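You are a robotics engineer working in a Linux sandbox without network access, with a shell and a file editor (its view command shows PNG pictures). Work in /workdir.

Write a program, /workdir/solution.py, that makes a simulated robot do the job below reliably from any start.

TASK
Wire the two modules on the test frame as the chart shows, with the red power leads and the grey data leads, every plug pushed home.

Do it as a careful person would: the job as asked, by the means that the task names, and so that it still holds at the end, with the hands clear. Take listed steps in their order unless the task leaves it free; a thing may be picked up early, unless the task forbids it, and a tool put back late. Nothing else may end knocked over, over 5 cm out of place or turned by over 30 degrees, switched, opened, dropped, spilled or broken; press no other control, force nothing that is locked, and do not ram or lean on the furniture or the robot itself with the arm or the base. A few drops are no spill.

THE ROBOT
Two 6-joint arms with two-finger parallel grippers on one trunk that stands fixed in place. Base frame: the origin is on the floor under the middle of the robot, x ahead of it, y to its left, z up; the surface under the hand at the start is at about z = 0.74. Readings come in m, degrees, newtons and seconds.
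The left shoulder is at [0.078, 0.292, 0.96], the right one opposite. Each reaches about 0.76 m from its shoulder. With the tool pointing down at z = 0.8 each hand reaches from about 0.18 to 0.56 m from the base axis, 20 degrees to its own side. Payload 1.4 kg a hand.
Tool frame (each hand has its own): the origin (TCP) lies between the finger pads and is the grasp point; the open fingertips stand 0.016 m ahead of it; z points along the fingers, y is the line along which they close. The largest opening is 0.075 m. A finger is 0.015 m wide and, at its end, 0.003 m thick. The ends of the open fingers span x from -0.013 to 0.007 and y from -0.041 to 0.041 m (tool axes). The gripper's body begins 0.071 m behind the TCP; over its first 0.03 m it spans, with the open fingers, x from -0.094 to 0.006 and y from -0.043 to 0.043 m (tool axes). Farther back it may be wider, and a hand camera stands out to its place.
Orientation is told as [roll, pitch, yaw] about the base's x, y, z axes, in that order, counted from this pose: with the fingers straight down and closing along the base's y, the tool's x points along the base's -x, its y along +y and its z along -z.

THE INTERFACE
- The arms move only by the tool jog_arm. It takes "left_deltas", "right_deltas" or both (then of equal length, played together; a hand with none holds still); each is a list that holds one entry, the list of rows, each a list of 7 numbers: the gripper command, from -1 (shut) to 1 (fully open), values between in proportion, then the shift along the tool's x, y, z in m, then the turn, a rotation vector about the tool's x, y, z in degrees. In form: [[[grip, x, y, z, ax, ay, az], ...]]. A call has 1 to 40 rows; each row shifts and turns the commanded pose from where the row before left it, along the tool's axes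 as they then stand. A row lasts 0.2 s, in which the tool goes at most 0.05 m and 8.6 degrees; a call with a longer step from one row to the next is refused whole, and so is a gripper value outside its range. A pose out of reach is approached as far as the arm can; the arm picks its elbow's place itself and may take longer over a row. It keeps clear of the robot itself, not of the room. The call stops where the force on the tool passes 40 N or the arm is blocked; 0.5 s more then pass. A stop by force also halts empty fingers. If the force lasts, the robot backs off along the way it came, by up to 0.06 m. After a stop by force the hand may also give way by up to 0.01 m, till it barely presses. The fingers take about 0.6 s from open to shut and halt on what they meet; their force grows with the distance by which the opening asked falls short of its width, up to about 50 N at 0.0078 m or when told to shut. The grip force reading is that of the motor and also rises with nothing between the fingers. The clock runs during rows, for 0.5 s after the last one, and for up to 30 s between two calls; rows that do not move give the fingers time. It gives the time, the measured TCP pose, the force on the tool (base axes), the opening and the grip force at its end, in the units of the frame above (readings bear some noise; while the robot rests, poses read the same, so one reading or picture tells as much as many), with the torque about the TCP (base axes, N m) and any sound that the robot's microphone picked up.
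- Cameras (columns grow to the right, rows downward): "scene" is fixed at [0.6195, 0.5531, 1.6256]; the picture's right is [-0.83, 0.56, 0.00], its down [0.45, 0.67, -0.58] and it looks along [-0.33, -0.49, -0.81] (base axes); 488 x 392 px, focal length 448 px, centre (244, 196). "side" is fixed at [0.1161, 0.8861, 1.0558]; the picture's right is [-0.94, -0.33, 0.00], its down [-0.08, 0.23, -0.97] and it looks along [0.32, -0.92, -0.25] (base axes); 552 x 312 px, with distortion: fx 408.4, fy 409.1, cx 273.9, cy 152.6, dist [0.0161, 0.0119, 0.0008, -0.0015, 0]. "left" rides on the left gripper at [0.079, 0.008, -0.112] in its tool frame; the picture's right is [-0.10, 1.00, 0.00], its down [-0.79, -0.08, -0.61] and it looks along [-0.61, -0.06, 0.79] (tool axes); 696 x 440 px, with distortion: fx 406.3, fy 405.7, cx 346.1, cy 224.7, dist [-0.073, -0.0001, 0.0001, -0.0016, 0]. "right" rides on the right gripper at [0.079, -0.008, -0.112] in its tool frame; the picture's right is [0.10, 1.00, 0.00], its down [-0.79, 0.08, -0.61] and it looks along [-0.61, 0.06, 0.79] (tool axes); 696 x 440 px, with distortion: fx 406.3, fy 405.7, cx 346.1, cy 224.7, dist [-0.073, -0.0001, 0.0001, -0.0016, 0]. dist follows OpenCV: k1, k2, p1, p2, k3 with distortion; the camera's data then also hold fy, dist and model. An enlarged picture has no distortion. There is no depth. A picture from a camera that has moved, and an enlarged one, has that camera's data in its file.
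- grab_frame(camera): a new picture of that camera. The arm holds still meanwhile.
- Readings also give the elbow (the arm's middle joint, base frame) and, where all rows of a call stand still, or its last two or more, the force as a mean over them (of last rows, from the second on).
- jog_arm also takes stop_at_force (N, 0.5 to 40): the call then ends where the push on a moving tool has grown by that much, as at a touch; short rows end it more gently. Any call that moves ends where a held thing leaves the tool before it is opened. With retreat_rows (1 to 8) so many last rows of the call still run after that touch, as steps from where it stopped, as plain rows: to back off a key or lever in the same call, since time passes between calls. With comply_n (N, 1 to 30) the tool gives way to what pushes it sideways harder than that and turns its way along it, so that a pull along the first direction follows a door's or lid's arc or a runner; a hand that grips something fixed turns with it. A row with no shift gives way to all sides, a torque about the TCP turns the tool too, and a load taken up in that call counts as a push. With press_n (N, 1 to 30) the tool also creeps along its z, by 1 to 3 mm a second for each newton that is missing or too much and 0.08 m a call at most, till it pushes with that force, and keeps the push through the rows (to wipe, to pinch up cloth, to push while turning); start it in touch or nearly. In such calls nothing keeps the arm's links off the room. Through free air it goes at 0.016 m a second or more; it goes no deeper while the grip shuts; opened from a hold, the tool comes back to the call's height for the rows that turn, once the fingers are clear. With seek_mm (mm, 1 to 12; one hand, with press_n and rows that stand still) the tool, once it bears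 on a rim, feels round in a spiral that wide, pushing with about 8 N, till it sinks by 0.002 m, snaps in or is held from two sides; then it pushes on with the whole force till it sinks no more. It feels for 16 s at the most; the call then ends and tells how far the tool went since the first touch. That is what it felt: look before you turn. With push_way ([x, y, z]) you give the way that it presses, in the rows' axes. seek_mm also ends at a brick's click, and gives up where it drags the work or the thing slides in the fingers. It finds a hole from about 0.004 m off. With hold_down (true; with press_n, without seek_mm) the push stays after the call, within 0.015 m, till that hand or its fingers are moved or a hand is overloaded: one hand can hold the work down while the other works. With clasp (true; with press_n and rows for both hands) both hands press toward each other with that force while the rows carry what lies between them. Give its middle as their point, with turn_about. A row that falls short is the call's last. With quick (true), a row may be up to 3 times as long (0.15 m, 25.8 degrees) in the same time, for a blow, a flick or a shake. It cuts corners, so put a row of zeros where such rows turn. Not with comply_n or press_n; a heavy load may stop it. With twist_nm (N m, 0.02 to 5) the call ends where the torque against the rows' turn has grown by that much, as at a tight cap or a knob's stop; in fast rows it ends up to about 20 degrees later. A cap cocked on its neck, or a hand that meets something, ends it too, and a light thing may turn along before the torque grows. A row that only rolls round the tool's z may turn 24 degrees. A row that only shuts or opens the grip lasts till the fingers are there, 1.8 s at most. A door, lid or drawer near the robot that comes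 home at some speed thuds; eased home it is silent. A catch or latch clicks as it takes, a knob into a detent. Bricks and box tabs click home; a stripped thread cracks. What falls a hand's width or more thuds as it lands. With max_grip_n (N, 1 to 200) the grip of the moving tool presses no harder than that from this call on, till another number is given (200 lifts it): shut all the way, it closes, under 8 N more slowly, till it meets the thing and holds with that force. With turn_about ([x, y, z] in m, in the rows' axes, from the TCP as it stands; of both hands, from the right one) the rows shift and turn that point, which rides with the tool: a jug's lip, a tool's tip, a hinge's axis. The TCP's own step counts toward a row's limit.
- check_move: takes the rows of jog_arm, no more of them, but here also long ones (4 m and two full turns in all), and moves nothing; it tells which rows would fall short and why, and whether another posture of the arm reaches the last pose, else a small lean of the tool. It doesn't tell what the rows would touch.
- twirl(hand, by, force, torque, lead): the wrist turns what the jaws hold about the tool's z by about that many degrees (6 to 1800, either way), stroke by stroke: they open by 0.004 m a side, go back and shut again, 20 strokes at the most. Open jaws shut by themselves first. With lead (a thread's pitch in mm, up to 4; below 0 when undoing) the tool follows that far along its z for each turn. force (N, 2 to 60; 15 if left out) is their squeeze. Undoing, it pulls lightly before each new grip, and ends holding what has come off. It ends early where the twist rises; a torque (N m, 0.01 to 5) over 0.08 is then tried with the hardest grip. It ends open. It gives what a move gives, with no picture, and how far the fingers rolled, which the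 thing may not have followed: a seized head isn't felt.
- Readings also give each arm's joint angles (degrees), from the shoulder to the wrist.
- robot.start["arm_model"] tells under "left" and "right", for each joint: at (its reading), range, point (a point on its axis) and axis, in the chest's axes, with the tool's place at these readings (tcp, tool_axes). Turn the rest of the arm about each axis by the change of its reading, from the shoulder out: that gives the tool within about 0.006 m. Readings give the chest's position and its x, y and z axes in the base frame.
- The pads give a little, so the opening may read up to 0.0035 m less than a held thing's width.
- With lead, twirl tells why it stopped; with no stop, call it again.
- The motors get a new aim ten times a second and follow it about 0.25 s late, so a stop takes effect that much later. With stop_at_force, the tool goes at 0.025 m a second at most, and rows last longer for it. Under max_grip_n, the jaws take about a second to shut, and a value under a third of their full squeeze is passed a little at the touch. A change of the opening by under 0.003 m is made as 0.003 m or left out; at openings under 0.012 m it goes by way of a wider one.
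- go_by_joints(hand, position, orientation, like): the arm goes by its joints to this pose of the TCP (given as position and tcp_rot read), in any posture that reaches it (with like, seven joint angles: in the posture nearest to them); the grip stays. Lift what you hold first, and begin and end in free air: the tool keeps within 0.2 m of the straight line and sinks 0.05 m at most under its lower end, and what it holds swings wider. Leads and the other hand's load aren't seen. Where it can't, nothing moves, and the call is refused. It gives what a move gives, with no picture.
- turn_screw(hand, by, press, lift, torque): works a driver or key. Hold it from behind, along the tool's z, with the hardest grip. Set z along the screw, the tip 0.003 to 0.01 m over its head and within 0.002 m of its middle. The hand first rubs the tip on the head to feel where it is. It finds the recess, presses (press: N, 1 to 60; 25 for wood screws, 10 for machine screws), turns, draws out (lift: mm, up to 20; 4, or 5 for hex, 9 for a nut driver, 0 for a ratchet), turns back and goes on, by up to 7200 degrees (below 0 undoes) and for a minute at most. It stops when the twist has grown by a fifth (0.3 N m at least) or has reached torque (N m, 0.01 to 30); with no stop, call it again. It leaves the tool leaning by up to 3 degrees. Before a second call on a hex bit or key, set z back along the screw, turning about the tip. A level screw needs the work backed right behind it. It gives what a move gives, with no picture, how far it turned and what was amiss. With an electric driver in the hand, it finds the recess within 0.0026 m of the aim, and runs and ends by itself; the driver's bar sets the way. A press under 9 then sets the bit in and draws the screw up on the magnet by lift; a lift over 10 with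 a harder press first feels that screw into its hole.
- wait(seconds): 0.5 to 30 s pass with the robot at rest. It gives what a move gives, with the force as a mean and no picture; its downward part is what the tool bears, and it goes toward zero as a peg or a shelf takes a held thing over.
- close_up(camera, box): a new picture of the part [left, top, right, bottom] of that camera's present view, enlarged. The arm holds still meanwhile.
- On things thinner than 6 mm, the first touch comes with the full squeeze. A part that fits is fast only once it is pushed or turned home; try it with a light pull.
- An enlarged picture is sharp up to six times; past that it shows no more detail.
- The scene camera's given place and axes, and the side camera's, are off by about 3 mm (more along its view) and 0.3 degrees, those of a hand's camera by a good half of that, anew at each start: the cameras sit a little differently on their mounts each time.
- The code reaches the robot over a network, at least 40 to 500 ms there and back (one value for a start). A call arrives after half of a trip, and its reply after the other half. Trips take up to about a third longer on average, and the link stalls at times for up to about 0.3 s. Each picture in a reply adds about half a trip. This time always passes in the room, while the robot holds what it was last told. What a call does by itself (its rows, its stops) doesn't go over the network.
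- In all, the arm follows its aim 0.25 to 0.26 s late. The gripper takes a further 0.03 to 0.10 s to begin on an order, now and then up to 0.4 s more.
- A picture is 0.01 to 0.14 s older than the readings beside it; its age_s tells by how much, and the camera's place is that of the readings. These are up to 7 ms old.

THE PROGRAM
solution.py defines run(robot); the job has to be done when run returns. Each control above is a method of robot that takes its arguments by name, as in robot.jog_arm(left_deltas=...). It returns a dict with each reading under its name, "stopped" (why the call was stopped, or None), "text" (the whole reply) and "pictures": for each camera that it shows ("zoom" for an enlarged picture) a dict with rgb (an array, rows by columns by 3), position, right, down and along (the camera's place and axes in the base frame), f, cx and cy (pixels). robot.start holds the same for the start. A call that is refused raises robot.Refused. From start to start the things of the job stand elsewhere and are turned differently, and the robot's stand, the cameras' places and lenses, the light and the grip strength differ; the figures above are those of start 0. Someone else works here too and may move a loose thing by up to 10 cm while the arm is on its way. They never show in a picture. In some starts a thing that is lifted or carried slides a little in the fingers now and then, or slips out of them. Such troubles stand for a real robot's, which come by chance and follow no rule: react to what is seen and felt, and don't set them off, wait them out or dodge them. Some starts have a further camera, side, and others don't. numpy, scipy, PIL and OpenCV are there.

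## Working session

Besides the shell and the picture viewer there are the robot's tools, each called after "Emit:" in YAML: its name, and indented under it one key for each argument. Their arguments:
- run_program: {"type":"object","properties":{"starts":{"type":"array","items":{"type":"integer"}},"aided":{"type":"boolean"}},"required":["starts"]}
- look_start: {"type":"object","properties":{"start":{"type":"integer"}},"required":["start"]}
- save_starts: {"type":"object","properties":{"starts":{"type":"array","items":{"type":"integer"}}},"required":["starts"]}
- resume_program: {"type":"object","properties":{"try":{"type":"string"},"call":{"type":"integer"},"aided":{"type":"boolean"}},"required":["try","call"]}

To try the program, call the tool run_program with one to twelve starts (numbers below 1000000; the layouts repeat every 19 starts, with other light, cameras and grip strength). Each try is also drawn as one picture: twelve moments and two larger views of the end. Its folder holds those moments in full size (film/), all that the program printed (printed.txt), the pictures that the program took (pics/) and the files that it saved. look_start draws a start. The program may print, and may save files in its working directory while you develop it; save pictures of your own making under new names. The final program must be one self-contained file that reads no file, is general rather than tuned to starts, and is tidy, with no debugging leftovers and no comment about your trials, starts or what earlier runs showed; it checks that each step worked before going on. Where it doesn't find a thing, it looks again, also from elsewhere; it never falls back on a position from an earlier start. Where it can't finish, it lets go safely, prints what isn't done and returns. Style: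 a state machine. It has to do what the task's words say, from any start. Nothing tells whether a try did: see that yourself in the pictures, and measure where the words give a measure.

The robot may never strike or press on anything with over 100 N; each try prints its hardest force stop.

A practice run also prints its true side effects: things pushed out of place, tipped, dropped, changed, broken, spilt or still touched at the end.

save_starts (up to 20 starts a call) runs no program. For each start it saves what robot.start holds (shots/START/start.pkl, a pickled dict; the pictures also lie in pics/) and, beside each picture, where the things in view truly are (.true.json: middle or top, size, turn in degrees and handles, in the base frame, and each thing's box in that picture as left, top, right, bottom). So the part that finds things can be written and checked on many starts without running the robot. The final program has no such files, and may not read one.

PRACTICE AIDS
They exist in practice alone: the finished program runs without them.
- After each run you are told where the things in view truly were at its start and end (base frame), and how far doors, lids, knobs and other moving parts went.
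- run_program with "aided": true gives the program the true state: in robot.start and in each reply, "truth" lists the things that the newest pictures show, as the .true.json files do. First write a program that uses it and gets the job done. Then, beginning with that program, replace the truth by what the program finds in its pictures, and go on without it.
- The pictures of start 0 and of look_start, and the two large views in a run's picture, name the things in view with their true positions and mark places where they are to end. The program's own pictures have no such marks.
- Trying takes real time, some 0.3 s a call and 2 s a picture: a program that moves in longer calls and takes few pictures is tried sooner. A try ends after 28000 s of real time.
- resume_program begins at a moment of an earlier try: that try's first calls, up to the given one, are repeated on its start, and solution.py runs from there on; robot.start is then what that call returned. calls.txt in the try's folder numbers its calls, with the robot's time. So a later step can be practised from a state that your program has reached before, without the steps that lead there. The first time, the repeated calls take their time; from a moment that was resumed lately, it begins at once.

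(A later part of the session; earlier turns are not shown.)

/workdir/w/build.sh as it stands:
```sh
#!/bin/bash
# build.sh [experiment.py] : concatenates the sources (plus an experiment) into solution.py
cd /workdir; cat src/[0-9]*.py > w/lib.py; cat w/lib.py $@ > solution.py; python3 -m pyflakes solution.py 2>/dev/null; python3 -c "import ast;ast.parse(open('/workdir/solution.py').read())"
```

```bash
cd /workdir; w/build.sh; python3 -m pyflakes solution.py; awk 'length>120' solution.py; grep -nE "open\(|import |print\(|truth|start[0-9]|TODO|debug" solution.py; grep -nE "#" solution.py | cut -c1-150 | tail -62; sed -n '1,62p' src/90_job.py
```

```text
8:import functools
9:import itertools
11:import cv2
12:import numpy as np
13:from scipy.spatial.distance import cdist
14:from scipy.spatial.transform import Rotation
1295:                print("Setback:", setback)
1301:        print("Not done: " + "; ".join(undone) if undone else "All leads are plugged in.")
1555:        """Learns how each arm's readings differ from the truth."""
24:# ---------------------------------------------------------------- poses (4 x 4 matrices)
103:# ---------------------------------------------------------------- the things' shapes (mm)
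105:# The test frame's axes: origin on the table under the middle of the near row of sockets,
106:# x towards the modules, y to the left.
107:BOXES = {  # x from, x to, y from, y to, top
115:# The robot's own platform, which overhangs the table, and the shoulders on it.
120:SOCKETS = {  # kind, place
133:# A plug's axes: origin in the middle of its body, y across its width, z along its nose.
134:BODY = {"power": np.array([6.5, 10, 12]), "data": np.array([6.5, 13, 12])}  # half sizes
250:        self.hinge = self.body * (1, 0, -1) * MM  # the corner about which it turns in a light grip
273:# The hand, in the tool's axes. A finger is given by levels: z, x from, x to, thickness.
303:# ---------------------------------------------------------------- pictures and edge fitting
485:# ---------------------------------------------------------------- the arms
498:    STIFFNESS = np.array([400, 350, 350, 15, 12.5, 12.5])  # of the joints, N m a radian
499:    LEAST_BEND = 42 * DEG  # of the elbow; a straighter arm doesn't follow its commands
500:    FLEX = 1 / 6000  # of the links, m a newton
621:# ---------------------------------------------------------------- moving and looking
714:# ---------------------------------------------------------------- finding the test frame
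783:# ---------------------------------------------------------------- plugs: their poses, and how to take them
785:HINGE_X = -2 * MM  # where along the hand's x a plug's hinge is put
786:PIVOT_SLIP = {"power": (2, 0, 1.8), "data": (2, 0, -1.9)}  # how a plug shifts in the fingers as it is turned (mm)
787:HOLE = np.array([-0.7, 0.15]) * MM  # where a nose that is in its hole appears to be, in the seat's axes
788:ROLLS = [(28, 32), (20, 18), (12, 18)]  # degrees of a plug's roll that the hand follows, and that the grip squares up
789:FLAT, STEEP = (0, 16), (40, 62)  # tilts of a plug that lies on the table; of one that its cable holds up (degrees)
790:FINGER_REST = np.array([5.5, 0, 10]) * MM  # where the fingers rest on a box's edge while a plug is turned
887:    # The wall, the chart on its stand and the table's far side, in the test frame's axes.
1103:# ---------------------------------------------------------------- finding loose plugs
1106:TABLE_CORNER = np.array([-180, -464]) * MM  # the near right one, in the test frame's axes
1233:# ---------------------------------------------------------------- the job
1235:# The chart's leads, in the order of work.
1237:SPARES = {"power": ("A", "B"), "data": ("X", "Y")}  # sockets in which a plug can wait, while they are free
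1239:CONTRAST = {"power": -1, "data": 1}  # white plugs are brighter than what is behind them, black ones darker
1241:RIM = 7.8 * MM  # how far from home a nose is that stands on its socket's rim
1242:PIVOT_GRIP, FULL_GRIP = 4, 200  # newtons
1243:TOUCH, TRIAL_PUSH, FIRM_PUSH, HARD_PUSH = 3, 12, 30, 38  # newtons
1244:# The pushes on a plug till it snaps: force, tilt (degrees; it frees a cocked plug), and least depth to go on (mm).
1247:# How far a held plug may be from where it is thought to be (see fit_held).
1250:HANG = 0.5  # the height over the table from which a lead hangs free
1251:# The ways to let a hanging plug topple, one after another: the hand's heading toward the test frame, and its yaw.
1254:# For the left hand, in the test frame's axes: (orientation, place) and (pitch, place).
1270:        self.arm = self.rig.arms["left"]  # the one that is working
1271:        self.frame = None  # the test frame's pose
1273:        self.lead, self.plugged = WIRING[0], {}  # the lead in work; the lead in each socket
1274:        self.loose, self.picked = [], []  # poses of the other plugs on the table; of those picked so far
1275:        # The plug to be taken: its pose, where its lead crosses another one, and how to get at it.
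1278:        # The plug in the hand: its shape, its pose in the tool's axes, and how far off that may be.
1280:        self.leeway = 0.0  # how much wider than the plug the grip may be; a seated one may have a cable at its side
1281:        # Its way: from which socket into which, the hand's yaw and least lean there, and the nose's pose at home.
1284:        self.restarted, self.given_up = [], []  # leads that were laid out anew; that can't be plugged in
1285:        self.snaps = self.pops = 0  # sounds that are accounted for
1286:        # Sockets whose plugs were gripped again; that were then only pushed; that aren't seen to be home.
1303:    # ---- helpers
1527:    # ---- states
1732:        wanted = max(self.least_lean, 16 * DEG) + (2 - 7 * self.pivots) * DEG  # further after one that fell short
# ---------------------------------------------------------------- the job

# The chart's leads, in the order of work.
WIRING = [("green OUT", "blue IN"), ("C", "green 5 V"), ("blue 5 V", "A"), ("Y", "green IN")]
SPARES = {"power": ("A", "B"), "data": ("X", "Y")}  # sockets in which a plug can wait, while they are free
OWN_HAND = {"power": "left", "data": "right"}
CONTRAST = {"power": -1, "data": 1}  # white plugs are brighter than what is behind them, black ones darker
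END_FOR_END = pose(turn(X * np.pi))
RIM = 7.8 * MM  # how far from home a nose is that stands on its socket's rim
PIVOT_GRIP, FULL_GRIP = 4, 200  # newtons
TOUCH, TRIAL_PUSH, FIRM_PUSH, HARD_PUSH = 3, 12, 30, 38  # newtons
# The pushes on a plug till it snaps: force, tilt (degrees; it frees a cocked plug), and least depth to go on (mm).
PUSHES = [(TRIAL_PUSH, 0, 0.6), (FIRM_PUSH, 0, 1.2), (HARD_PUSH, 0, 2),
          (TRIAL_PUSH, 5, 2), (HARD_PUSH, 0, 2), (TRIAL_PUSH, -10, 2), (HARD_PUSH, 0, 2)]
# How far a held plug may be from where it is thought to be (see fit_held).
PLAY = {"taken": (4, 2, 0.7), "turned": (8, 2.5, 1.2), "unplugged": (2, 1, 0.3), "seen": (6, 2, 1),
        "slipped": (36, 7, 6)}
HANG = 0.5  # the height over the table from which a lead hangs free
# The ways to let a hanging plug topple, one after another: the hand's heading toward the test frame, and its yaw.
TOPPLES = [(0, 0), (50, 0), (-30, 40), (20, -40), (80, 40)]
MOST_SETBACKS, MOST_SURVEYS, MOST_FRESH_STARTS, MOST_RESEATS = 24, 6, 8, 4
# For the left hand, in the test frame's axes: (orientation, place) and (pitch, place).
CALIBRATION_POSES = [((0, 0, 0), (-0.05, 0.04, 0.22)), ((0, 20, 0), (-0.04, 0.1, 0.12)),
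                     ((0, -45, 0), (-0.02, 0.08, 0.12)), ((0, -45, 0), (0, -0.06, 0.12)),
                     ((0, 10, -40), (-0.02, 0.1, 0.16)), ((0, 0, 30), (-0.02, -0.05, 0.15))]
SURVEY_POSES = [(0, (-0.05, 0.27, 0.25)), (20, (-0.11, 0.19, 0.18)), (7, (-0.12, 0.36, 0.23)), (0, (0.03, 0.31, 0.25))]


class Setback(Exception):
    """A step didn't work."""


class Job:
    """The state machine. Each state is a method that gives the next one."""

    def __init__(self, robot):
        self.rig = Rig(robot)
        self.arm = self.rig.arms["left"]  # the one that is working
        self.frame = None  # the test frame's pose
        self.calibrated = self.verified = False
        self.lead, self.plugged = WIRING[0], {}  # the lead in work; the lead in each socket
        self.loose, self.picked = [], []  # poses of the other plugs on the table; of those picked so far
        # The plug to be taken: its pose, where its lead crosses another one, and how to get at it.
        self.plug = self.tangle = self.grasp = self.sliding = None
        self.backward = self.to_brush = False
        # The plug in the hand: its shape, its pose in the tool's axes, and how far off that may be.
        self.shape = self.held = self.play = self.in_socket = None
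        self.leeway = 0.0  # how much wider than the plug the grip may be; a seated one may have a cable at its side
        # Its way: from which socket into which, the hand's yaw and least lean there, and the nose's pose at home.
        self.source = self.socket = self.yaw = self.least_lean = self.home = None
        self.slides = self.pivots = self.presented = self.surveys = self.setbacks = 0
        self.restarted, self.given_up = [], []  # leads that were laid out anew; that can't be plugged in
        self.snaps = self.pops = 0  # sounds that are accounted for
        # Sockets whose plugs were gripped again; that were then only pushed; that aren't seen to be home.
        self.reseated, self.pushed, self.unsure = [], [], []

    def run(self):
        state = self.locate
        while state:
            try:
                state = state()
            except (Setback, self.rig.robot.Refused, np.linalg.LinAlgError) as setback:
python3.13: No module named pyflakes
```

```bash
cd /workdir; cp solution.py backup_085_clean.py; tar czf backup_src_085.tgz src; md5sum solution.py
```

```text
9af1d98211b669f95778f63a5299ba7c  solution.py
```

Emit:
run_program:
  starts: [342849,55414,347342,242189,923348,518141,953579,663558,159331,713803,7523,330416]

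```text
start 342849: the program ran to its end; ended at 2451 s after 1281 calls; force stops 7, the hardest at 53 N; side effects: none; picture: runs/085_start342849/film.png
truly, at the start (base frame, m): red power lead middle [0.51, 0.302, 0.743]; power plug middle [0.431, 0.388, 0.746], turned -127.0 degrees; power plug middle [0.406, 0.354, 0.746], turned -127.0 degrees; red power lead middle [0.404, 0.216, 0.743]; power plug middle [0.288, 0.221, 0.746], turned -82.0 degrees; power plug middle [0.294, 0.18, 0.746], turned -82.0 degrees; grey data lead middle [0.61, -0.258, 0.746]; data plug middle [0.502, -0.219, 0.747], turned -96.0 degrees; data plug middle [0.492, -0.266, 0.747], turned -99.0 degrees; grey data lead middle [0.59, -0.276, 0.744]; data plug middle [0.48, -0.316, 0.746], turned -58.0 degrees; data plug middle [0.503, -0.351, 0.746], turned -61.0 degrees; relay middle [0.405, 0.495, 0.752], turned -89.0 degrees
truly, at the end (base frame, m): red power lead middle [0.504, 0.128, 0.884]; power plug middle [0.423, 0.113, 0.793], turned -90.0 degrees; power plug middle [0.522, 0.072, 0.789], turned -89.0 degrees; red power lead middle [0.519, -0.012, 0.807]; power plug middle [0.523, -0.092, 0.789], turned -90.0 degrees; power plug middle [0.422, 0.017, 0.793], turned -90.0 degrees; grey data lead middle [0.534, -0.022, 0.807]; data plug middle [0.522, -0.14, 0.789], turned -91.0 degrees; data plug middle [0.522, 0.12, 0.789], turned 89.0 degrees; grey data lead middle [0.518, -0.098, 0.801]; data plug middle [0.522, -0.044, 0.789], turned -90.0 degrees; data plug middle [0.422, -0.131, 0.787], turned -89.0 degrees; fuse middle [0.325, 0.545, 0.752], turned -87.0 degrees; relay middle [0.405, 0.495, 0.752], turned -89.0 degrees; fuse middle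 [0.325, 0.6, 0.752], turned -91.0 degrees; receiver card middle [0.405, 0.57, 0.749], turned -94.0 degrees
Setback: the plug isn't where it was seen
Setback: the plug isn't held by its faces
Setback: stopped in row 17 (right hand): the force on the tool passed its limit at 53 N (the readings are from after the stop); the commanded pose is now the measured one
Setback: stopped in row 18 (right hand): the force on the tool passed its limit at 48 N (the readings are from after the stop); the commanded pose is now the measured one
Setback: the plug isn't where it was seen
Setback: stopped in row 18 (right hand): the force on the tool passed its limit at 47 N (the readings are from after the stop); the commanded pose is now the measured one
Setback: stopped in row 5 (right hand): the force on the tool passed its limit at 44 N (the readings are from after the stop); the commanded pose is now the measured one
Setback: the plug isn't where it was seen
Setback: the plug isn't held by its faces
Setback: the hand doesn't get to its place
All leads are plugged in.

start 55414: the program ran to its end; ended at 993 s after 606 calls; force stops 0; side effects: none; picture: runs/085_start55414/film.png
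truly, at the start (base frame, m): red power lead middle [0.535, 0.412, 0.743]; power plug middle [0.419, 0.407, 0.746], turned -77.0 degrees; power plug middle [0.429, 0.366, 0.746], turned -77.0 degrees; red power lead middle [0.355, 0.199, 0.743]; power plug middle [0.239, 0.2, 0.746], turned -80.0 degrees; power plug middle [0.246, 0.159, 0.746], turned -80.0 degrees; grey data lead middle [0.456, -0.229, 0.743]; data plug middle [0.34, -0.238, 0.746], turned -75.0 degrees; data plug middle [0.351, -0.278, 0.746], turned -75.0 degrees; grey data lead middle [0.367, -0.329, 0.743]; data plug middle [0.268, -0.266, 0.746], turned -110.0 degrees; data plug middle [0.254, -0.305, 0.746], turned -110.0 degrees; wiring chart middle [0.745, -0.032, 0.873], turned -96.0 degrees; relay middle [0.355, 0.495, 0.752], turned -89.0 degrees
truly, at the end (base frame, m): red power lead middle [0.449, 0.122, 0.89]; power plug middle [0.372, 0.113, 0.793], turned -90.0 degrees; power plug middle [0.472, 0.072, 0.789], turned -90.0 degrees; red power lead middle [0.474, -0.011, 0.808]; power plug middle [0.472, -0.092, 0.789], turned -88.0 degrees; power plug middle [0.372, 0.017, 0.793], turned -91.0 degrees; grey data lead middle [0.517, 0.001, 0.827]; data plug middle [0.472, -0.14, 0.789], turned -90.0 degrees; data plug middle [0.472, 0.12, 0.789], turned -91.0 degrees; grey data lead middle [0.46, -0.045, 0.814]; data plug middle [0.372, -0.131, 0.787], turned -89.0 degrees; data plug middle [0.472, -0.044, 0.789], turned -90.0 degrees; relay middle [0.355, 0.495, 0.752], turned -89.0 degrees; fuse middle [0.275, 0.545, 0.752], turned -87.0 degrees; receiver card middle [0.355, 0.57, 0.749], turned -94.0 degrees; fuse middle [0.275, 0.6, 0.752], turned -91.0 degrees
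All leads are plugged in.

start 347342: the program ran to its end; ended at 1043 s after 566 calls; force stops 0; side effects: none; picture: runs/085_start347342/film.png
truly, at the start (base frame, m): red power lead middle [0.33, 0.305, 0.743]; power plug middle [0.219, 0.343, 0.746], turned -102.0 degrees; power plug middle [0.215, 0.301, 0.746], turned -97.0 degrees; red power lead middle [0.293, 0.18, 0.743]; power plug middle [0.18, 0.186, 0.746], turned -84.0 degrees; power plug middle [0.18, 0.141, 0.746], turned -74.0 degrees; grey data lead middle [0.453, -0.263, 0.743]; data plug middle [0.338, -0.245, 0.746], turned -89.0 degrees; data plug middle [0.339, -0.287, 0.746], turned -89.0 degrees; grey data lead middle [0.48, -0.396, 0.743]; data plug middle [0.364, -0.398, 0.746], turned -79.0 degrees; data plug middle [0.373, -0.439, 0.746], turned -79.0 degrees; wiring chart middle [0.692, -0.092, 0.873], turned -98.0 degrees
truly, at the end (base frame, m): red power lead middle [0.404, 0.13, 0.882]; power plug middle [0.322, 0.113, 0.793], turned -90.0 degrees; power plug middle [0.422, 0.072, 0.789], turned -90.0 degrees; red power lead middle [0.423, -0.012, 0.808]; power plug middle [0.422, -0.092, 0.789], turned -89.0 degrees; power plug middle [0.322, 0.017, 0.793], turned -90.0 degrees; grey data lead middle [0.46, -0.011, 0.812]; data plug middle [0.422, -0.14, 0.789], turned -89.0 degrees; data plug middle [0.422, 0.12, 0.789], turned -91.0 degrees; grey data lead middle [0.421, -0.07, 0.837]; data plug middle [0.322, -0.131, 0.787], turned -90.0 degrees; data plug middle [0.423, -0.044, 0.789], turned -90.0 degrees; power supply middle [0.475, 0.575, 0.755], turned -87.0 degrees
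All leads are plugged in.

start 242189: the program ran to its end; ended at 1134 s after 662 calls; force stops 0; side effects: none; picture: runs/085_start242189/film.png
truly, at the start (base frame, m): red power lead middle [0.381, 0.318, 0.743]; power plug middle [0.298, 0.273, 0.746], turned -82.0 degrees; power plug middle [0.303, 0.231, 0.746], turned -82.0 degrees; red power lead middle [0.497, 0.245, 0.743]; power plug middle [0.397, 0.297, 0.746], turned -115.0 degrees; power plug middle [0.38, 0.259, 0.746], turned -115.0 degrees; grey data lead middle [0.398, -0.142, 0.744]; data plug middle [0.292, -0.103, 0.746], turned -60.0 degrees; data plug middle [0.313, -0.14, 0.746], turned -60.0 degrees; grey data lead middle [0.515, -0.253, 0.743]; data plug middle [0.4, -0.268, 0.746], turned -72.0 degrees; data plug middle [0.413, -0.308, 0.746], turned -72.0 degrees
truly, at the end (base frame, m): red power lead middle [0.493, 0.211, 0.817]; power plug middle [0.422, 0.163, 0.793], turned -90.0 degrees; power plug middle [0.522, 0.122, 0.789], turned -89.0 degrees; red power lead middle [0.514, 0.038, 0.799]; power plug middle [0.522, -0.042, 0.789], turned -89.0 degrees; power plug middle [0.422, 0.067, 0.793], turned -91.0 degrees; grey data lead middle [0.51, 0.023, 0.804]; data plug middle [0.522, 0.17, 0.789], turned -91.0 degrees; data plug middle [0.522, -0.09, 0.789], turned -91.0 degrees; grey data lead middle [0.523, -0.016, 0.825]; data plug middle [0.423, -0.081, 0.787], turned -90.0 degrees; data plug middle [0.522, 0.006, 0.789], turned -90.0 degrees; fuse middle [0.325, 0.595, 0.752], turned -87.0 degrees; relay middle [0.405, 0.545, 0.752], turned -89.0 degrees; receiver card middle [0.405, 0.62, 0.749], turned -94.0 degrees
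All leads are plugged in.

start 923348: the program ran to its end; ended at 1064 s after 585 calls; force stops 0; side effects: none; picture: runs/085_start923348/film.png
truly, at the start (base frame, m): red power lead middle [0.446, 0.267, 0.743]; power plug middle [0.36, 0.345, 0.746], turned -122.0 degrees; power plug middle [0.338, 0.309, 0.746], turned -122.0 degrees; red power lead middle [0.323, 0.195, 0.743]; power plug middle [0.209, 0.216, 0.746], turned -90.0 degrees; power plug middle [0.209, 0.174, 0.746], turned -90.0 degrees; grey data lead middle [0.325, -0.25, 0.743]; data plug middle [0.214, -0.214, 0.746], turned -98.0 degrees; data plug middle [0.209, -0.256, 0.746], turned -98.0 degrees; grey data lead middle [0.311, -0.401, 0.743]; data plug middle [0.211, -0.343, 0.746], turned -109.0 degrees; data plug middle [0.197, -0.383, 0.746], turned -109.0 degrees; wiring chart middle [0.684, 0.106, 0.873], turned -80.0 degrees
truly, at the end (base frame, m): red power lead middle [0.408, 0.132, 0.88]; power plug middle [0.323, 0.113, 0.793], turned -90.0 degrees; power plug middle [0.422, 0.072, 0.789], turned -90.0 degrees; red power lead middle [0.425, -0.015, 0.809]; power plug middle [0.422, -0.092, 0.789], turned -89.0 degrees; power plug middle [0.322, 0.017, 0.793], turned -90.0 degrees; grey data lead middle [0.458, -0.01, 0.817]; data plug middle [0.422, -0.14, 0.789], turned -89.0 degrees; data plug middle [0.422, 0.12, 0.789], turned -91.0 degrees; grey data lead middle [0.417, -0.063, 0.837]; data plug middle [0.322, -0.131, 0.787], turned -90.0 degrees; data plug middle [0.422, -0.044, 0.789], turned -90.0 degrees; receiver card middle [0.305, 0.57, 0.749], turned -94.0 degrees; hub board middle [0.385, 0.575, 0.75], turned -87.0 degrees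; terminal cover middle [0.305, 0.645, 0.75], turned -90.0 degrees
All leads are plugged in.

start 518141: the program ran to its end; ended at 1286 s after 759 calls; force stops 2, the hardest at 46 N; side effects: none; picture: runs/085_start518141/film.png
truly, at the start (base frame, m): red power lead middle [0.379, 0.304, 0.743]; power plug middle [0.299, 0.387, 0.746], turned -126.0 degrees; power plug middle [0.274, 0.353, 0.746], turned -126.0 degrees; red power lead middle [0.37, 0.237, 0.747]; power plug middle [0.275, 0.292, 0.746], turned -119.0 degrees; power plug middle [0.254, 0.256, 0.746], turned -119.0 degrees; grey data lead middle [0.479, -0.168, 0.745]; data plug middle [0.363, -0.165, 0.746], turned -77.0 degrees; data plug middle [0.372, -0.206, 0.746], turned -77.0 degrees; grey data lead middle [0.449, -0.222, 0.743]; data plug middle [0.346, -0.274, 0.746], turned -53.0 degrees; data plug middle [0.371, -0.308, 0.746], turned -53.0 degrees; wiring chart middle [0.731, 0.155, 0.873], turned -89.0 degrees; relay middle [0.355, 0.545, 0.752], turned -89.0 degrees
truly, at the end (base frame, m): red power lead middle [0.453, 0.18, 0.883]; power plug middle [0.372, 0.163, 0.793], turned -90.0 degrees; power plug middle [0.472, 0.122, 0.789], turned -89.0 degrees; red power lead middle [0.469, 0.038, 0.816]; power plug middle [0.472, -0.042, 0.789], turned -89.0 degrees; power plug middle [0.373, 0.067, 0.793], turned -90.0 degrees; grey data lead middle [0.459, 0.019, 0.805]; data plug middle [0.472, -0.09, 0.789], turned -91.0 degrees; data plug middle [0.472, 0.17, 0.789], turned -91.0 degrees; grey data lead middle [0.436, 0.016, 0.839]; data plug middle [0.372, -0.081, 0.787], turned -89.0 degrees; data plug middle [0.472, 0.006, 0.789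], turned -90.0 degrees; relay middle [0.355, 0.545, 0.752], turned -89.0 degrees; hub board middle [0.435, 0.625, 0.75], turned -87.0 degrees
All leads are plugged in.

start 953579: the program ran to its end; ended at 1015 s after 645 calls; force stops 0; side effects: none; picture: runs/085_start953579/film.png
truly, at the start (base frame, m): red power lead middle [0.422, 0.229, 0.743]; power plug middle [0.321, 0.285, 0.746], turned -109.0 degrees; power plug middle [0.307, 0.246, 0.746], turned -109.0 degrees; red power lead middle [0.345, 0.158, 0.743]; power plug middle [0.229, 0.152, 0.746], turned -77.0 degrees; power plug middle [0.239, 0.111, 0.746], turned -77.0 degrees; grey data lead middle [0.392, -0.334, 0.743]; data plug middle [0.277, -0.325, 0.746], turned -84.0 degrees; data plug middle [0.281, -0.366, 0.746], turned -84.0 degrees; grey data lead middle [0.299, -0.431, 0.743]; data plug middle [0.184, -0.417, 0.746], turned -107.0 degrees; wiring chart middle [0.665, -0.112, 0.873], turned -87.0 degrees; relay middle [0.305, 0.395, 0.752], turned -89.0 degrees
truly, at the end (base frame, m): red power lead middle [0.403, 0.028, 0.885]; power plug middle [0.323, 0.013, 0.793], turned -90.0 degrees; power plug middle [0.422, -0.028, 0.789], turned -90.0 degrees; red power lead middle [0.402, -0.114, 0.796]; power plug middle [0.422, -0.192, 0.789], turned -89.0 degrees; power plug middle [0.322, -0.083, 0.793], turned -90.0 degrees; grey data lead middle [0.458, -0.111, 0.821]; data plug middle [0.422, -0.24, 0.789], turned -89.0 degrees; data plug middle [0.422, 0.02, 0.789], turned -91.0 degrees; grey data lead middle [0.424, -0.16, 0.817]; data plug middle [0.322, -0.231, 0.787], turned -89.0 degrees; data plug middle [0.422, -0.144, 0.789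], turned -91.0 degrees; relay middle [0.305, 0.395, 0.752], turned -89.0 degrees; hub board middle [0.385, 0.475, 0.75], turned -87.0 degrees; power supply middle [0.475, 0.475, 0.755], turned -87.0 degrees
Setback: the plug isn't where it was seen
All leads are plugged in.

start 663558: the program ran to its end; ended at 1169 s after 743 calls; force stops 0; side effects: none; picture: runs/085_start663558/film.png
truly, at the start (base frame, m): red power lead middle [0.472, 0.27, 0.743]; power plug middle [0.37, 0.324, 0.746], turned -108.0 degrees; power plug middle [0.357, 0.284, 0.746], turned -108.0 degrees; red power lead middle [0.532, 0.179, 0.743]; power plug middle [0.43, 0.224, 0.746], turned -100.0 degrees; power plug middle [0.423, 0.183, 0.746], turned -100.0 degrees; grey data lead middle [0.357, -0.25, 0.743]; data plug middle [0.238, -0.247, 0.746], turned -65.0 degrees; data plug middle [0.256, -0.285, 0.746], turned -65.0 degrees; grey data lead middle [0.546, -0.347, 0.743]; data plug middle [0.435, -0.383, 0.746], turned -62.0 degrees; data plug middle [0.456, -0.42, 0.746], turned -62.0 degrees; wiring chart middle [0.701, -0.007, 0.873], turned -90.0 degrees; relay middle [0.355, 0.445, 0.752], turned -89.0 degrees; fuse middle [0.275, 0.495, 0.752], turned -87.0 degrees
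truly, at the end (base frame, m): red power lead middle [0.453, 0.078, 0.885]; power plug middle [0.373, 0.063, 0.793], turned -90.0 degrees; power plug middle [0.472, 0.022, 0.789], turned -90.0 degrees; red power lead middle [0.478, -0.075, 0.814]; power plug middle [0.472, -0.142, 0.789], turned -88.0 degrees; power plug middle [0.372, -0.033, 0.793], turned -89.0 degrees; grey data lead middle [0.474, -0.176, 0.834]; data plug middle [0.372, -0.181, 0.787], turned -89.0 degrees; data plug middle [0.472, -0.094, 0.789], turned -90.0 degrees; grey data lead middle [0.505, -0.061, 0.819]; data plug middle [0.472, -0.19, 0.789], turned -89.0 degrees; data plug middle [0.472, 0.07, 0.789], turned -91.0 degrees; relay middle [0.355, 0.445, 0.752], turned -89.0 degrees; fuse middle [0.275, 0.495, 0.752], turned -87.0 degrees
All leads are plugged in.

start 159331: the program ran to its end; ended at 1137 s after 685 calls; force stops 1, the hardest at 40 N; side effects: none; picture: runs/085_start159331/film.png
truly, at the start (base frame, m): red power lead middle [0.36, 0.154, 0.743]; power plug middle [0.262, 0.217, 0.746], turned -113.0 degrees; power plug middle [0.246, 0.178, 0.746], turned -113.0 degrees; red power lead middle [0.341, 0.09, 0.745]; power plug middle [0.24, 0.049, 0.746], turned -69.0 degrees; power plug middle [0.255, 0.01, 0.746], turned -69.0 degrees; grey data lead middle [0.383, -0.34, 0.743]; data plug middle [0.271, -0.31, 0.746], turned -95.0 degrees; data plug middle [0.268, -0.352, 0.746], turned -95.0 degrees; grey data lead middle [0.431, -0.473, 0.743]; data plug middle [0.317, -0.452, 0.746], turned -90.0 degrees; data plug middle [0.317, -0.494, 0.746], turned -90.0 degrees; relay middle [0.355, 0.395, 0.752], turned -89.0 degrees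; wiring chart middle [0.695, 0.027, 0.873], turned -83.0 degrees
truly, at the end (base frame, m): red power lead middle [0.457, 0.035, 0.877]; power plug middle [0.372, 0.013, 0.793], turned -90.0 degrees; power plug middle [0.472, -0.028, 0.789], turned -89.0 degrees; red power lead middle [0.473, -0.119, 0.801]; power plug middle [0.472, -0.192, 0.789], turned -89.0 degrees; power plug middle [0.372, -0.083, 0.793], turned -90.0 degrees; grey data lead middle [0.506, -0.11, 0.809]; data plug middle [0.472, -0.24, 0.789], turned -89.0 degrees; data plug middle [0.472, 0.02, 0.789], turned -91.0 degrees; grey data lead middle [0.464, -0.15, 0.813]; data plug middle [0.372, -0.231, 0.787], turned -89.0 degrees; data plug middle [0.472, -0.144, 0.789], turned -91.0 degrees; fuse middle [0.275, 0.445, 0.752], turned -87.0 degrees; relay middle [0.355, 0.395, 0.752], turned -89.0 degrees; fuse middle [0.275, 0.5, 0.752], turned -91.0 degrees; receiver card middle [0.355, 0.47, 0.749], turned -94.0 degrees
All leads are plugged in.

start 713803: the program ran to its end; ended at 1089 s after 684 calls; force stops 1, the hardest at 44 N; side effects: none; picture: runs/085_start713803/film.png
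truly, at the start (base frame, m): red power lead middle [0.379, 0.304, 0.743]; power plug middle [0.299, 0.387, 0.746], turned -126.0 degrees; power plug middle [0.274, 0.353, 0.746], turned -126.0 degrees; red power lead middle [0.37, 0.237, 0.747]; power plug middle [0.275, 0.292, 0.746], turned -119.0 degrees; power plug middle [0.254, 0.256, 0.746], turned -119.0 degrees; grey data lead middle [0.479, -0.168, 0.745]; data plug middle [0.363, -0.165, 0.746], turned -77.0 degrees; data plug middle [0.372, -0.206, 0.746], turned -77.0 degrees; grey data lead middle [0.449, -0.222, 0.743]; data plug middle [0.346, -0.274, 0.746], turned -53.0 degrees; data plug middle [0.371, -0.308, 0.746], turned -53.0 degrees; wiring chart middle [0.731, 0.155, 0.873], turned -89.0 degrees
truly, at the end (base frame, m): red power lead middle [0.457, 0.182, 0.88]; power plug middle [0.373, 0.163, 0.793], turned -90.0 degrees; power plug middle [0.472, 0.122, 0.789], turned -90.0 degrees; red power lead middle [0.449, 0.026, 0.814]; power plug middle [0.471, -0.042, 0.789], turned -90.0 degrees; power plug middle [0.372, 0.067, 0.793], turned -91.0 degrees; grey data lead middle [0.454, 0.019, 0.803]; data plug middle [0.472, -0.089, 0.789], turned -91.0 degrees; data plug middle [0.472, 0.17, 0.789], turned -91.0 degrees; grey data lead middle [0.465, 0.002, 0.82]; data plug middle [0.372, -0.081, 0.787], turned -89.0 degrees; data plug middle [0.472, 0.006, 0.789], turned -90.0 degrees; relay middle [0.355, 0.545, 0.752], turned -89.0 degrees; fuse middle [0.275, 0.595, 0.752], turned -87.0 degrees; receiver card middle [0.355, 0.62, 0.749], turned -94.0 degrees; fuse middle [0.275, 0.65, 0.752], turned -91.0 degrees
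All leads are plugged in.

start 7523: the program ran to its end; ended at 1968 s after 1060 calls; force stops 4, the hardest at 46 N; side effects: none; picture: runs/085_start7523/film.png
truly, at the start (base frame, m): red power lead middle [0.518, 0.297, 0.743]; power plug middle [0.414, 0.347, 0.746], turned -105.0 degrees; power plug middle [0.403, 0.307, 0.746], turned -105.0 degrees; red power lead middle [0.424, 0.128, 0.744]; power plug middle [0.318, 0.109, 0.746], turned -84.0 degrees; power plug middle [0.322, 0.067, 0.746], turned -84.0 degrees; grey data lead middle [0.439, -0.258, 0.743]; data plug middle [0.325, -0.228, 0.746], turned -89.0 degrees; data plug middle [0.326, -0.27, 0.746], turned -89.0 degrees; grey data lead middle [0.512, -0.433, 0.743]; data plug middle [0.397, -0.413, 0.746], turned -89.0 degrees; data plug middle [0.398, -0.455, 0.746], turned -89.0 degrees; relay middle [0.405, 0.445, 0.752], turned -89.0 degrees; fuse middle [0.325, 0.495, 0.752], turned -87.0 degrees
truly, at the end (base frame, m): red power lead middle [0.517, 0.095, 0.848]; power plug middle [0.422, 0.063, 0.793], turned -90.0 degrees; power plug middle [0.522, 0.022, 0.789], turned -89.0 degrees; red power lead middle [0.528, -0.056, 0.806]; power plug middle [0.523, -0.142, 0.789], turned -90.0 degrees; power plug middle [0.423, -0.033, 0.793], turned -91.0 degrees; grey data lead middle [0.559, -0.063, 0.818]; data plug middle [0.522, -0.19, 0.789], turned -90.0 degrees; data plug middle [0.522, 0.07, 0.789], turned -91.0 degrees; grey data lead middle [0.507, -0.094, 0.816]; data plug middle [0.422, -0.181, 0.787], turned -89.0 degrees; data plug middle [0.522, -0.094, 0.789], turned -90.0 degrees; fuse middle [0.325, 0.495, 0.752], turned -87.0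 degrees; relay middle [0.405, 0.445, 0.752], turned -89.0 degrees; hub board middle [0.485, 0.525, 0.75], turned -87.0 degrees
All leads are plugged in.

start 330416: the program ran to its end; ended at 1026 s after 691 calls; force stops 0; side effects: none; picture: runs/085_start330416/film.png
truly, at the start (base frame, m): red power lead middle [0.566, 0.333, 0.743]; power plug middle [0.453, 0.308, 0.746], turned -67.0 degrees; power plug middle [0.469, 0.27, 0.746], turned -67.0 degrees; red power lead middle [0.419, 0.172, 0.743]; power plug middle [0.304, 0.185, 0.746], turned -86.0 degrees; power plug middle [0.307, 0.143, 0.746], turned -86.0 degrees; grey data lead middle [0.603, -0.3, 0.743]; data plug middle [0.493, -0.262, 0.746], turned -99.0 degrees; data plug middle [0.487, -0.304, 0.746], turned -99.0 degrees; grey data lead middle [0.54, -0.37, 0.743]; data plug middle [0.424, -0.37, 0.746], turned -80.0 degrees; data plug middle [0.431, -0.411, 0.746], turned -80.0 degrees
truly, at the end (base frame, m): red power lead middle [0.503, 0.076, 0.884]; power plug middle [0.422, 0.063, 0.793], turned -90.0 degrees; power plug middle [0.522, 0.022, 0.789], turned -90.0 degrees; red power lead middle [0.519, -0.062, 0.806]; power plug middle [0.522, -0.142, 0.789], turned -88.0 degrees; power plug middle [0.422, -0.033, 0.793], turned -90.0 degrees; grey data lead middle [0.555, -0.059, 0.809]; data plug middle [0.522, -0.19, 0.789], turned -89.0 degrees; data plug middle [0.522, 0.07, 0.789], turned -91.0 degrees; grey data lead middle [0.523, -0.113, 0.828]; data plug middle [0.422, -0.181, 0.787], turned -90.0 degrees; data plug middle [0.522, -0.094, 0.789], turned -90.0 degrees; fuse middle [0.325, 0.495, 0.752], turned -87.0 degrees; relay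 middle [0.405, 0.445, 0.752], turned -89.0 degrees; fuse middle [0.325, 0.55, 0.752], turned -91.0 degrees; receiver card middle [0.405, 0.52, 0.749], turned -94.0 degrees
All leads are plugged in.
```

```bash
cd /workdir; md5sum solution.py; ls runs/085_start342849 | head; head -5 runs/085_start342849/calls.txt | cut -c1-200; for d in runs/085_start*; do echo "$d thud:$(grep -ci thud $d/calls.txt) left:$(grep -ci 'left the tool' $d/calls.txt) limit:$(grep -ci 'passed its limit' $d/calls.txt)"; done; ls runs/085_start342849/film; cat w/ends.py | head -30
```

```text
9af1d98211b669f95778f63a5299ba7c  solution.py
calls.txt
film
film.png
pics
printed.txt
solution.py
1 2.0 s jog_arm
2 4.0 s jog_arm
3 4.0 s grab_frame
4 4.2 s close_up
5 5.8 s jog_arm
runs/085_start159331 thud:0 left:0 limit:0
runs/085_start242189 thud:0 left:0 limit:0
runs/085_start330416 thud:0 left:0 limit:0
runs/085_start342849 thud:0 left:0 limit:0
runs/085_start347342 thud:0 left:0 limit:0
runs/085_start518141 thud:0 left:0 limit:0
runs/085_start55414 thud:0 left:0 limit:0
runs/085_start663558 thud:0 left:0 limit:0
runs/085_start713803 thud:0 left:0 limit:0
runs/085_start7523 thud:0 left:0 limit:0
runs/085_start923348 thud:0 left:0 limit:0
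runs/085_start953579 thud:0 left:0 limit:0
00_0s.png
01_51s.png
02_108s.png
03_226s.png
04_371s.png
05_573s.png
06_784s.png
07_969s.png
08_1197s.png
09_1655s.png
10_2044s.png
11_2451s.png
# ends.py run start... : crops of the last tight close-ups (verify) into w/a.png
import glob,json,re,sys
from PIL import Image, ImageDraw
run=sys.argv[1]; rows=[]
for s in sys.argv[2:]:
    fs=sorted(glob.glob(f'/workdir/runs/{run}_start{s}/pics/*.png'),key=lambda f:int(re.search(r'(\d+)_',f.split('/')[-1]).group(1)))
    num=lambda f:int(f.split('/')[-1].split('_')[0])
    out=[]; k=len(fs)-1
    while num(fs[k])-num(fs[k-1])==1 and json.load(open(fs[k][:-4]+'.json'))['f']>1400 and json.load(open(fs[k-1][:-4]+'.json'))['f']<1000:
        out.append(fs[k]); k-=2
    rows.append((s,out[::-1]))
W=160; n=max(len(o) for _,o in rows); n=min(n,10)
im=Image.new('RGB',(W*n,W*len(rows)))
for r,(s,o) in enumerate(rows):
    for c,f in enumerate(o[-n:]):
        i=Image.open(f); w,h=i.size
        im.paste(i.crop((w//2-130,h//2-130,w//2+130,h//2+130)).resize((W,W),Image.LANCZOS),(c*W,r*W))
        ImageDraw.Draw(im).text((c*W+2,r*W+2),f.split('/')[-1][:3]+(' '+s if c==0 else ''),fill=(255,255,0))
im.save('/workdir/w/a.png')
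print([(s,len(o)) for s,o in rows])
```

View /workdir/runs/085_start342849/film.png

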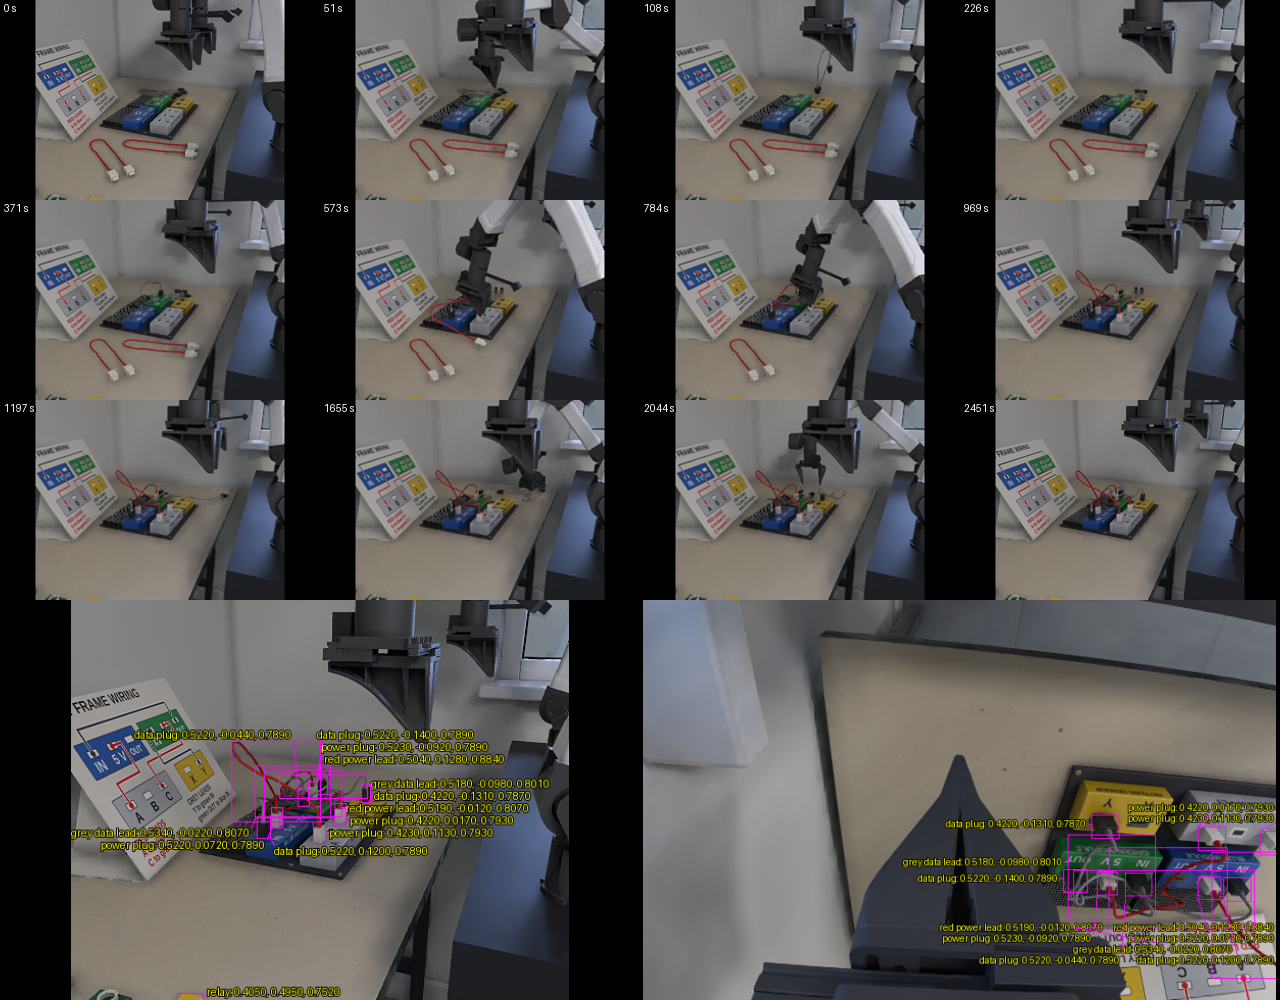

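```bash
cd /workdir; python3 w/ends.py 085 342849 55414 347342 242189 923348 518141 953579 663558 159331 713803 7523 330416; cp w/a.png w/ends085.png; w/m 3 1 runs/085_start342849/film/02_108s.png runs/085_start342849/film/07_969s.png runs/085_start342849/film/08_1197s.png runs/085_start342849/film/09_1655s.png runs/085_start342849/film/10_2044s.png; cat w/sheet.py | head -20
```

```text
[('342849', 8), ('55414', 9), ('347342', 8), ('242189', 8), ('923348', 2), ('518141', 0), ('953579', 9), ('663558', 11), ('159331', 9), ('713803', 9), ('7523', 1), ('330416', 8)]
# sheet.py dir t0 t1 [cols] [scale] [every]: the program's pictures between two robot times
import glob,sys,re
from PIL import Image, ImageDraw
d,t0,t1=sys.argv[1],float(sys.argv[2]),float(sys.argv[3]); cols=int(sys.argv[4]) if len(sys.argv)>4 else 8; sc=float(sys.argv[5]) if len(sys.argv)>5 else .28; ev=int(sys.argv[6]) if len(sys.argv)>6 else 1
num=lambda f:int(f.split('/')[-1].split('_')[0])
fs=sorted([f for f in glob.glob(d+'/pics/*.png') if num(f)>0],key=num)
calls=[l.split() for l in open(d+'/calls.txt') if re.match(r'\d',l)]
pc=[(int(c[0]),float(c[1])) for c in calls if c[3] in('close_up','grab_frame')]
print(len(fs),len(pc))
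sel=[(f,c) for f,c in zip(fs,pc) if t0<=c[1]<=t1][::ev]
w,h=int(696*sc),int(440*sc); im=Image.new('RGB',(w*cols,h*-(-len(sel)//cols)))
for k,(f,c) in enumerate(sel):
    im.paste(Image.open(f).resize((w,h),Image.LANCZOS),(k%cols*w,k//cols*h))
    ImageDraw.Draw(im).text((k%cols*w+2,k//cols*h+2),f'p{num(f)} c{c[0]} {c[1]:.0f}s',fill=(255,255,0))
im.save('/workdir/w/a.png')
```

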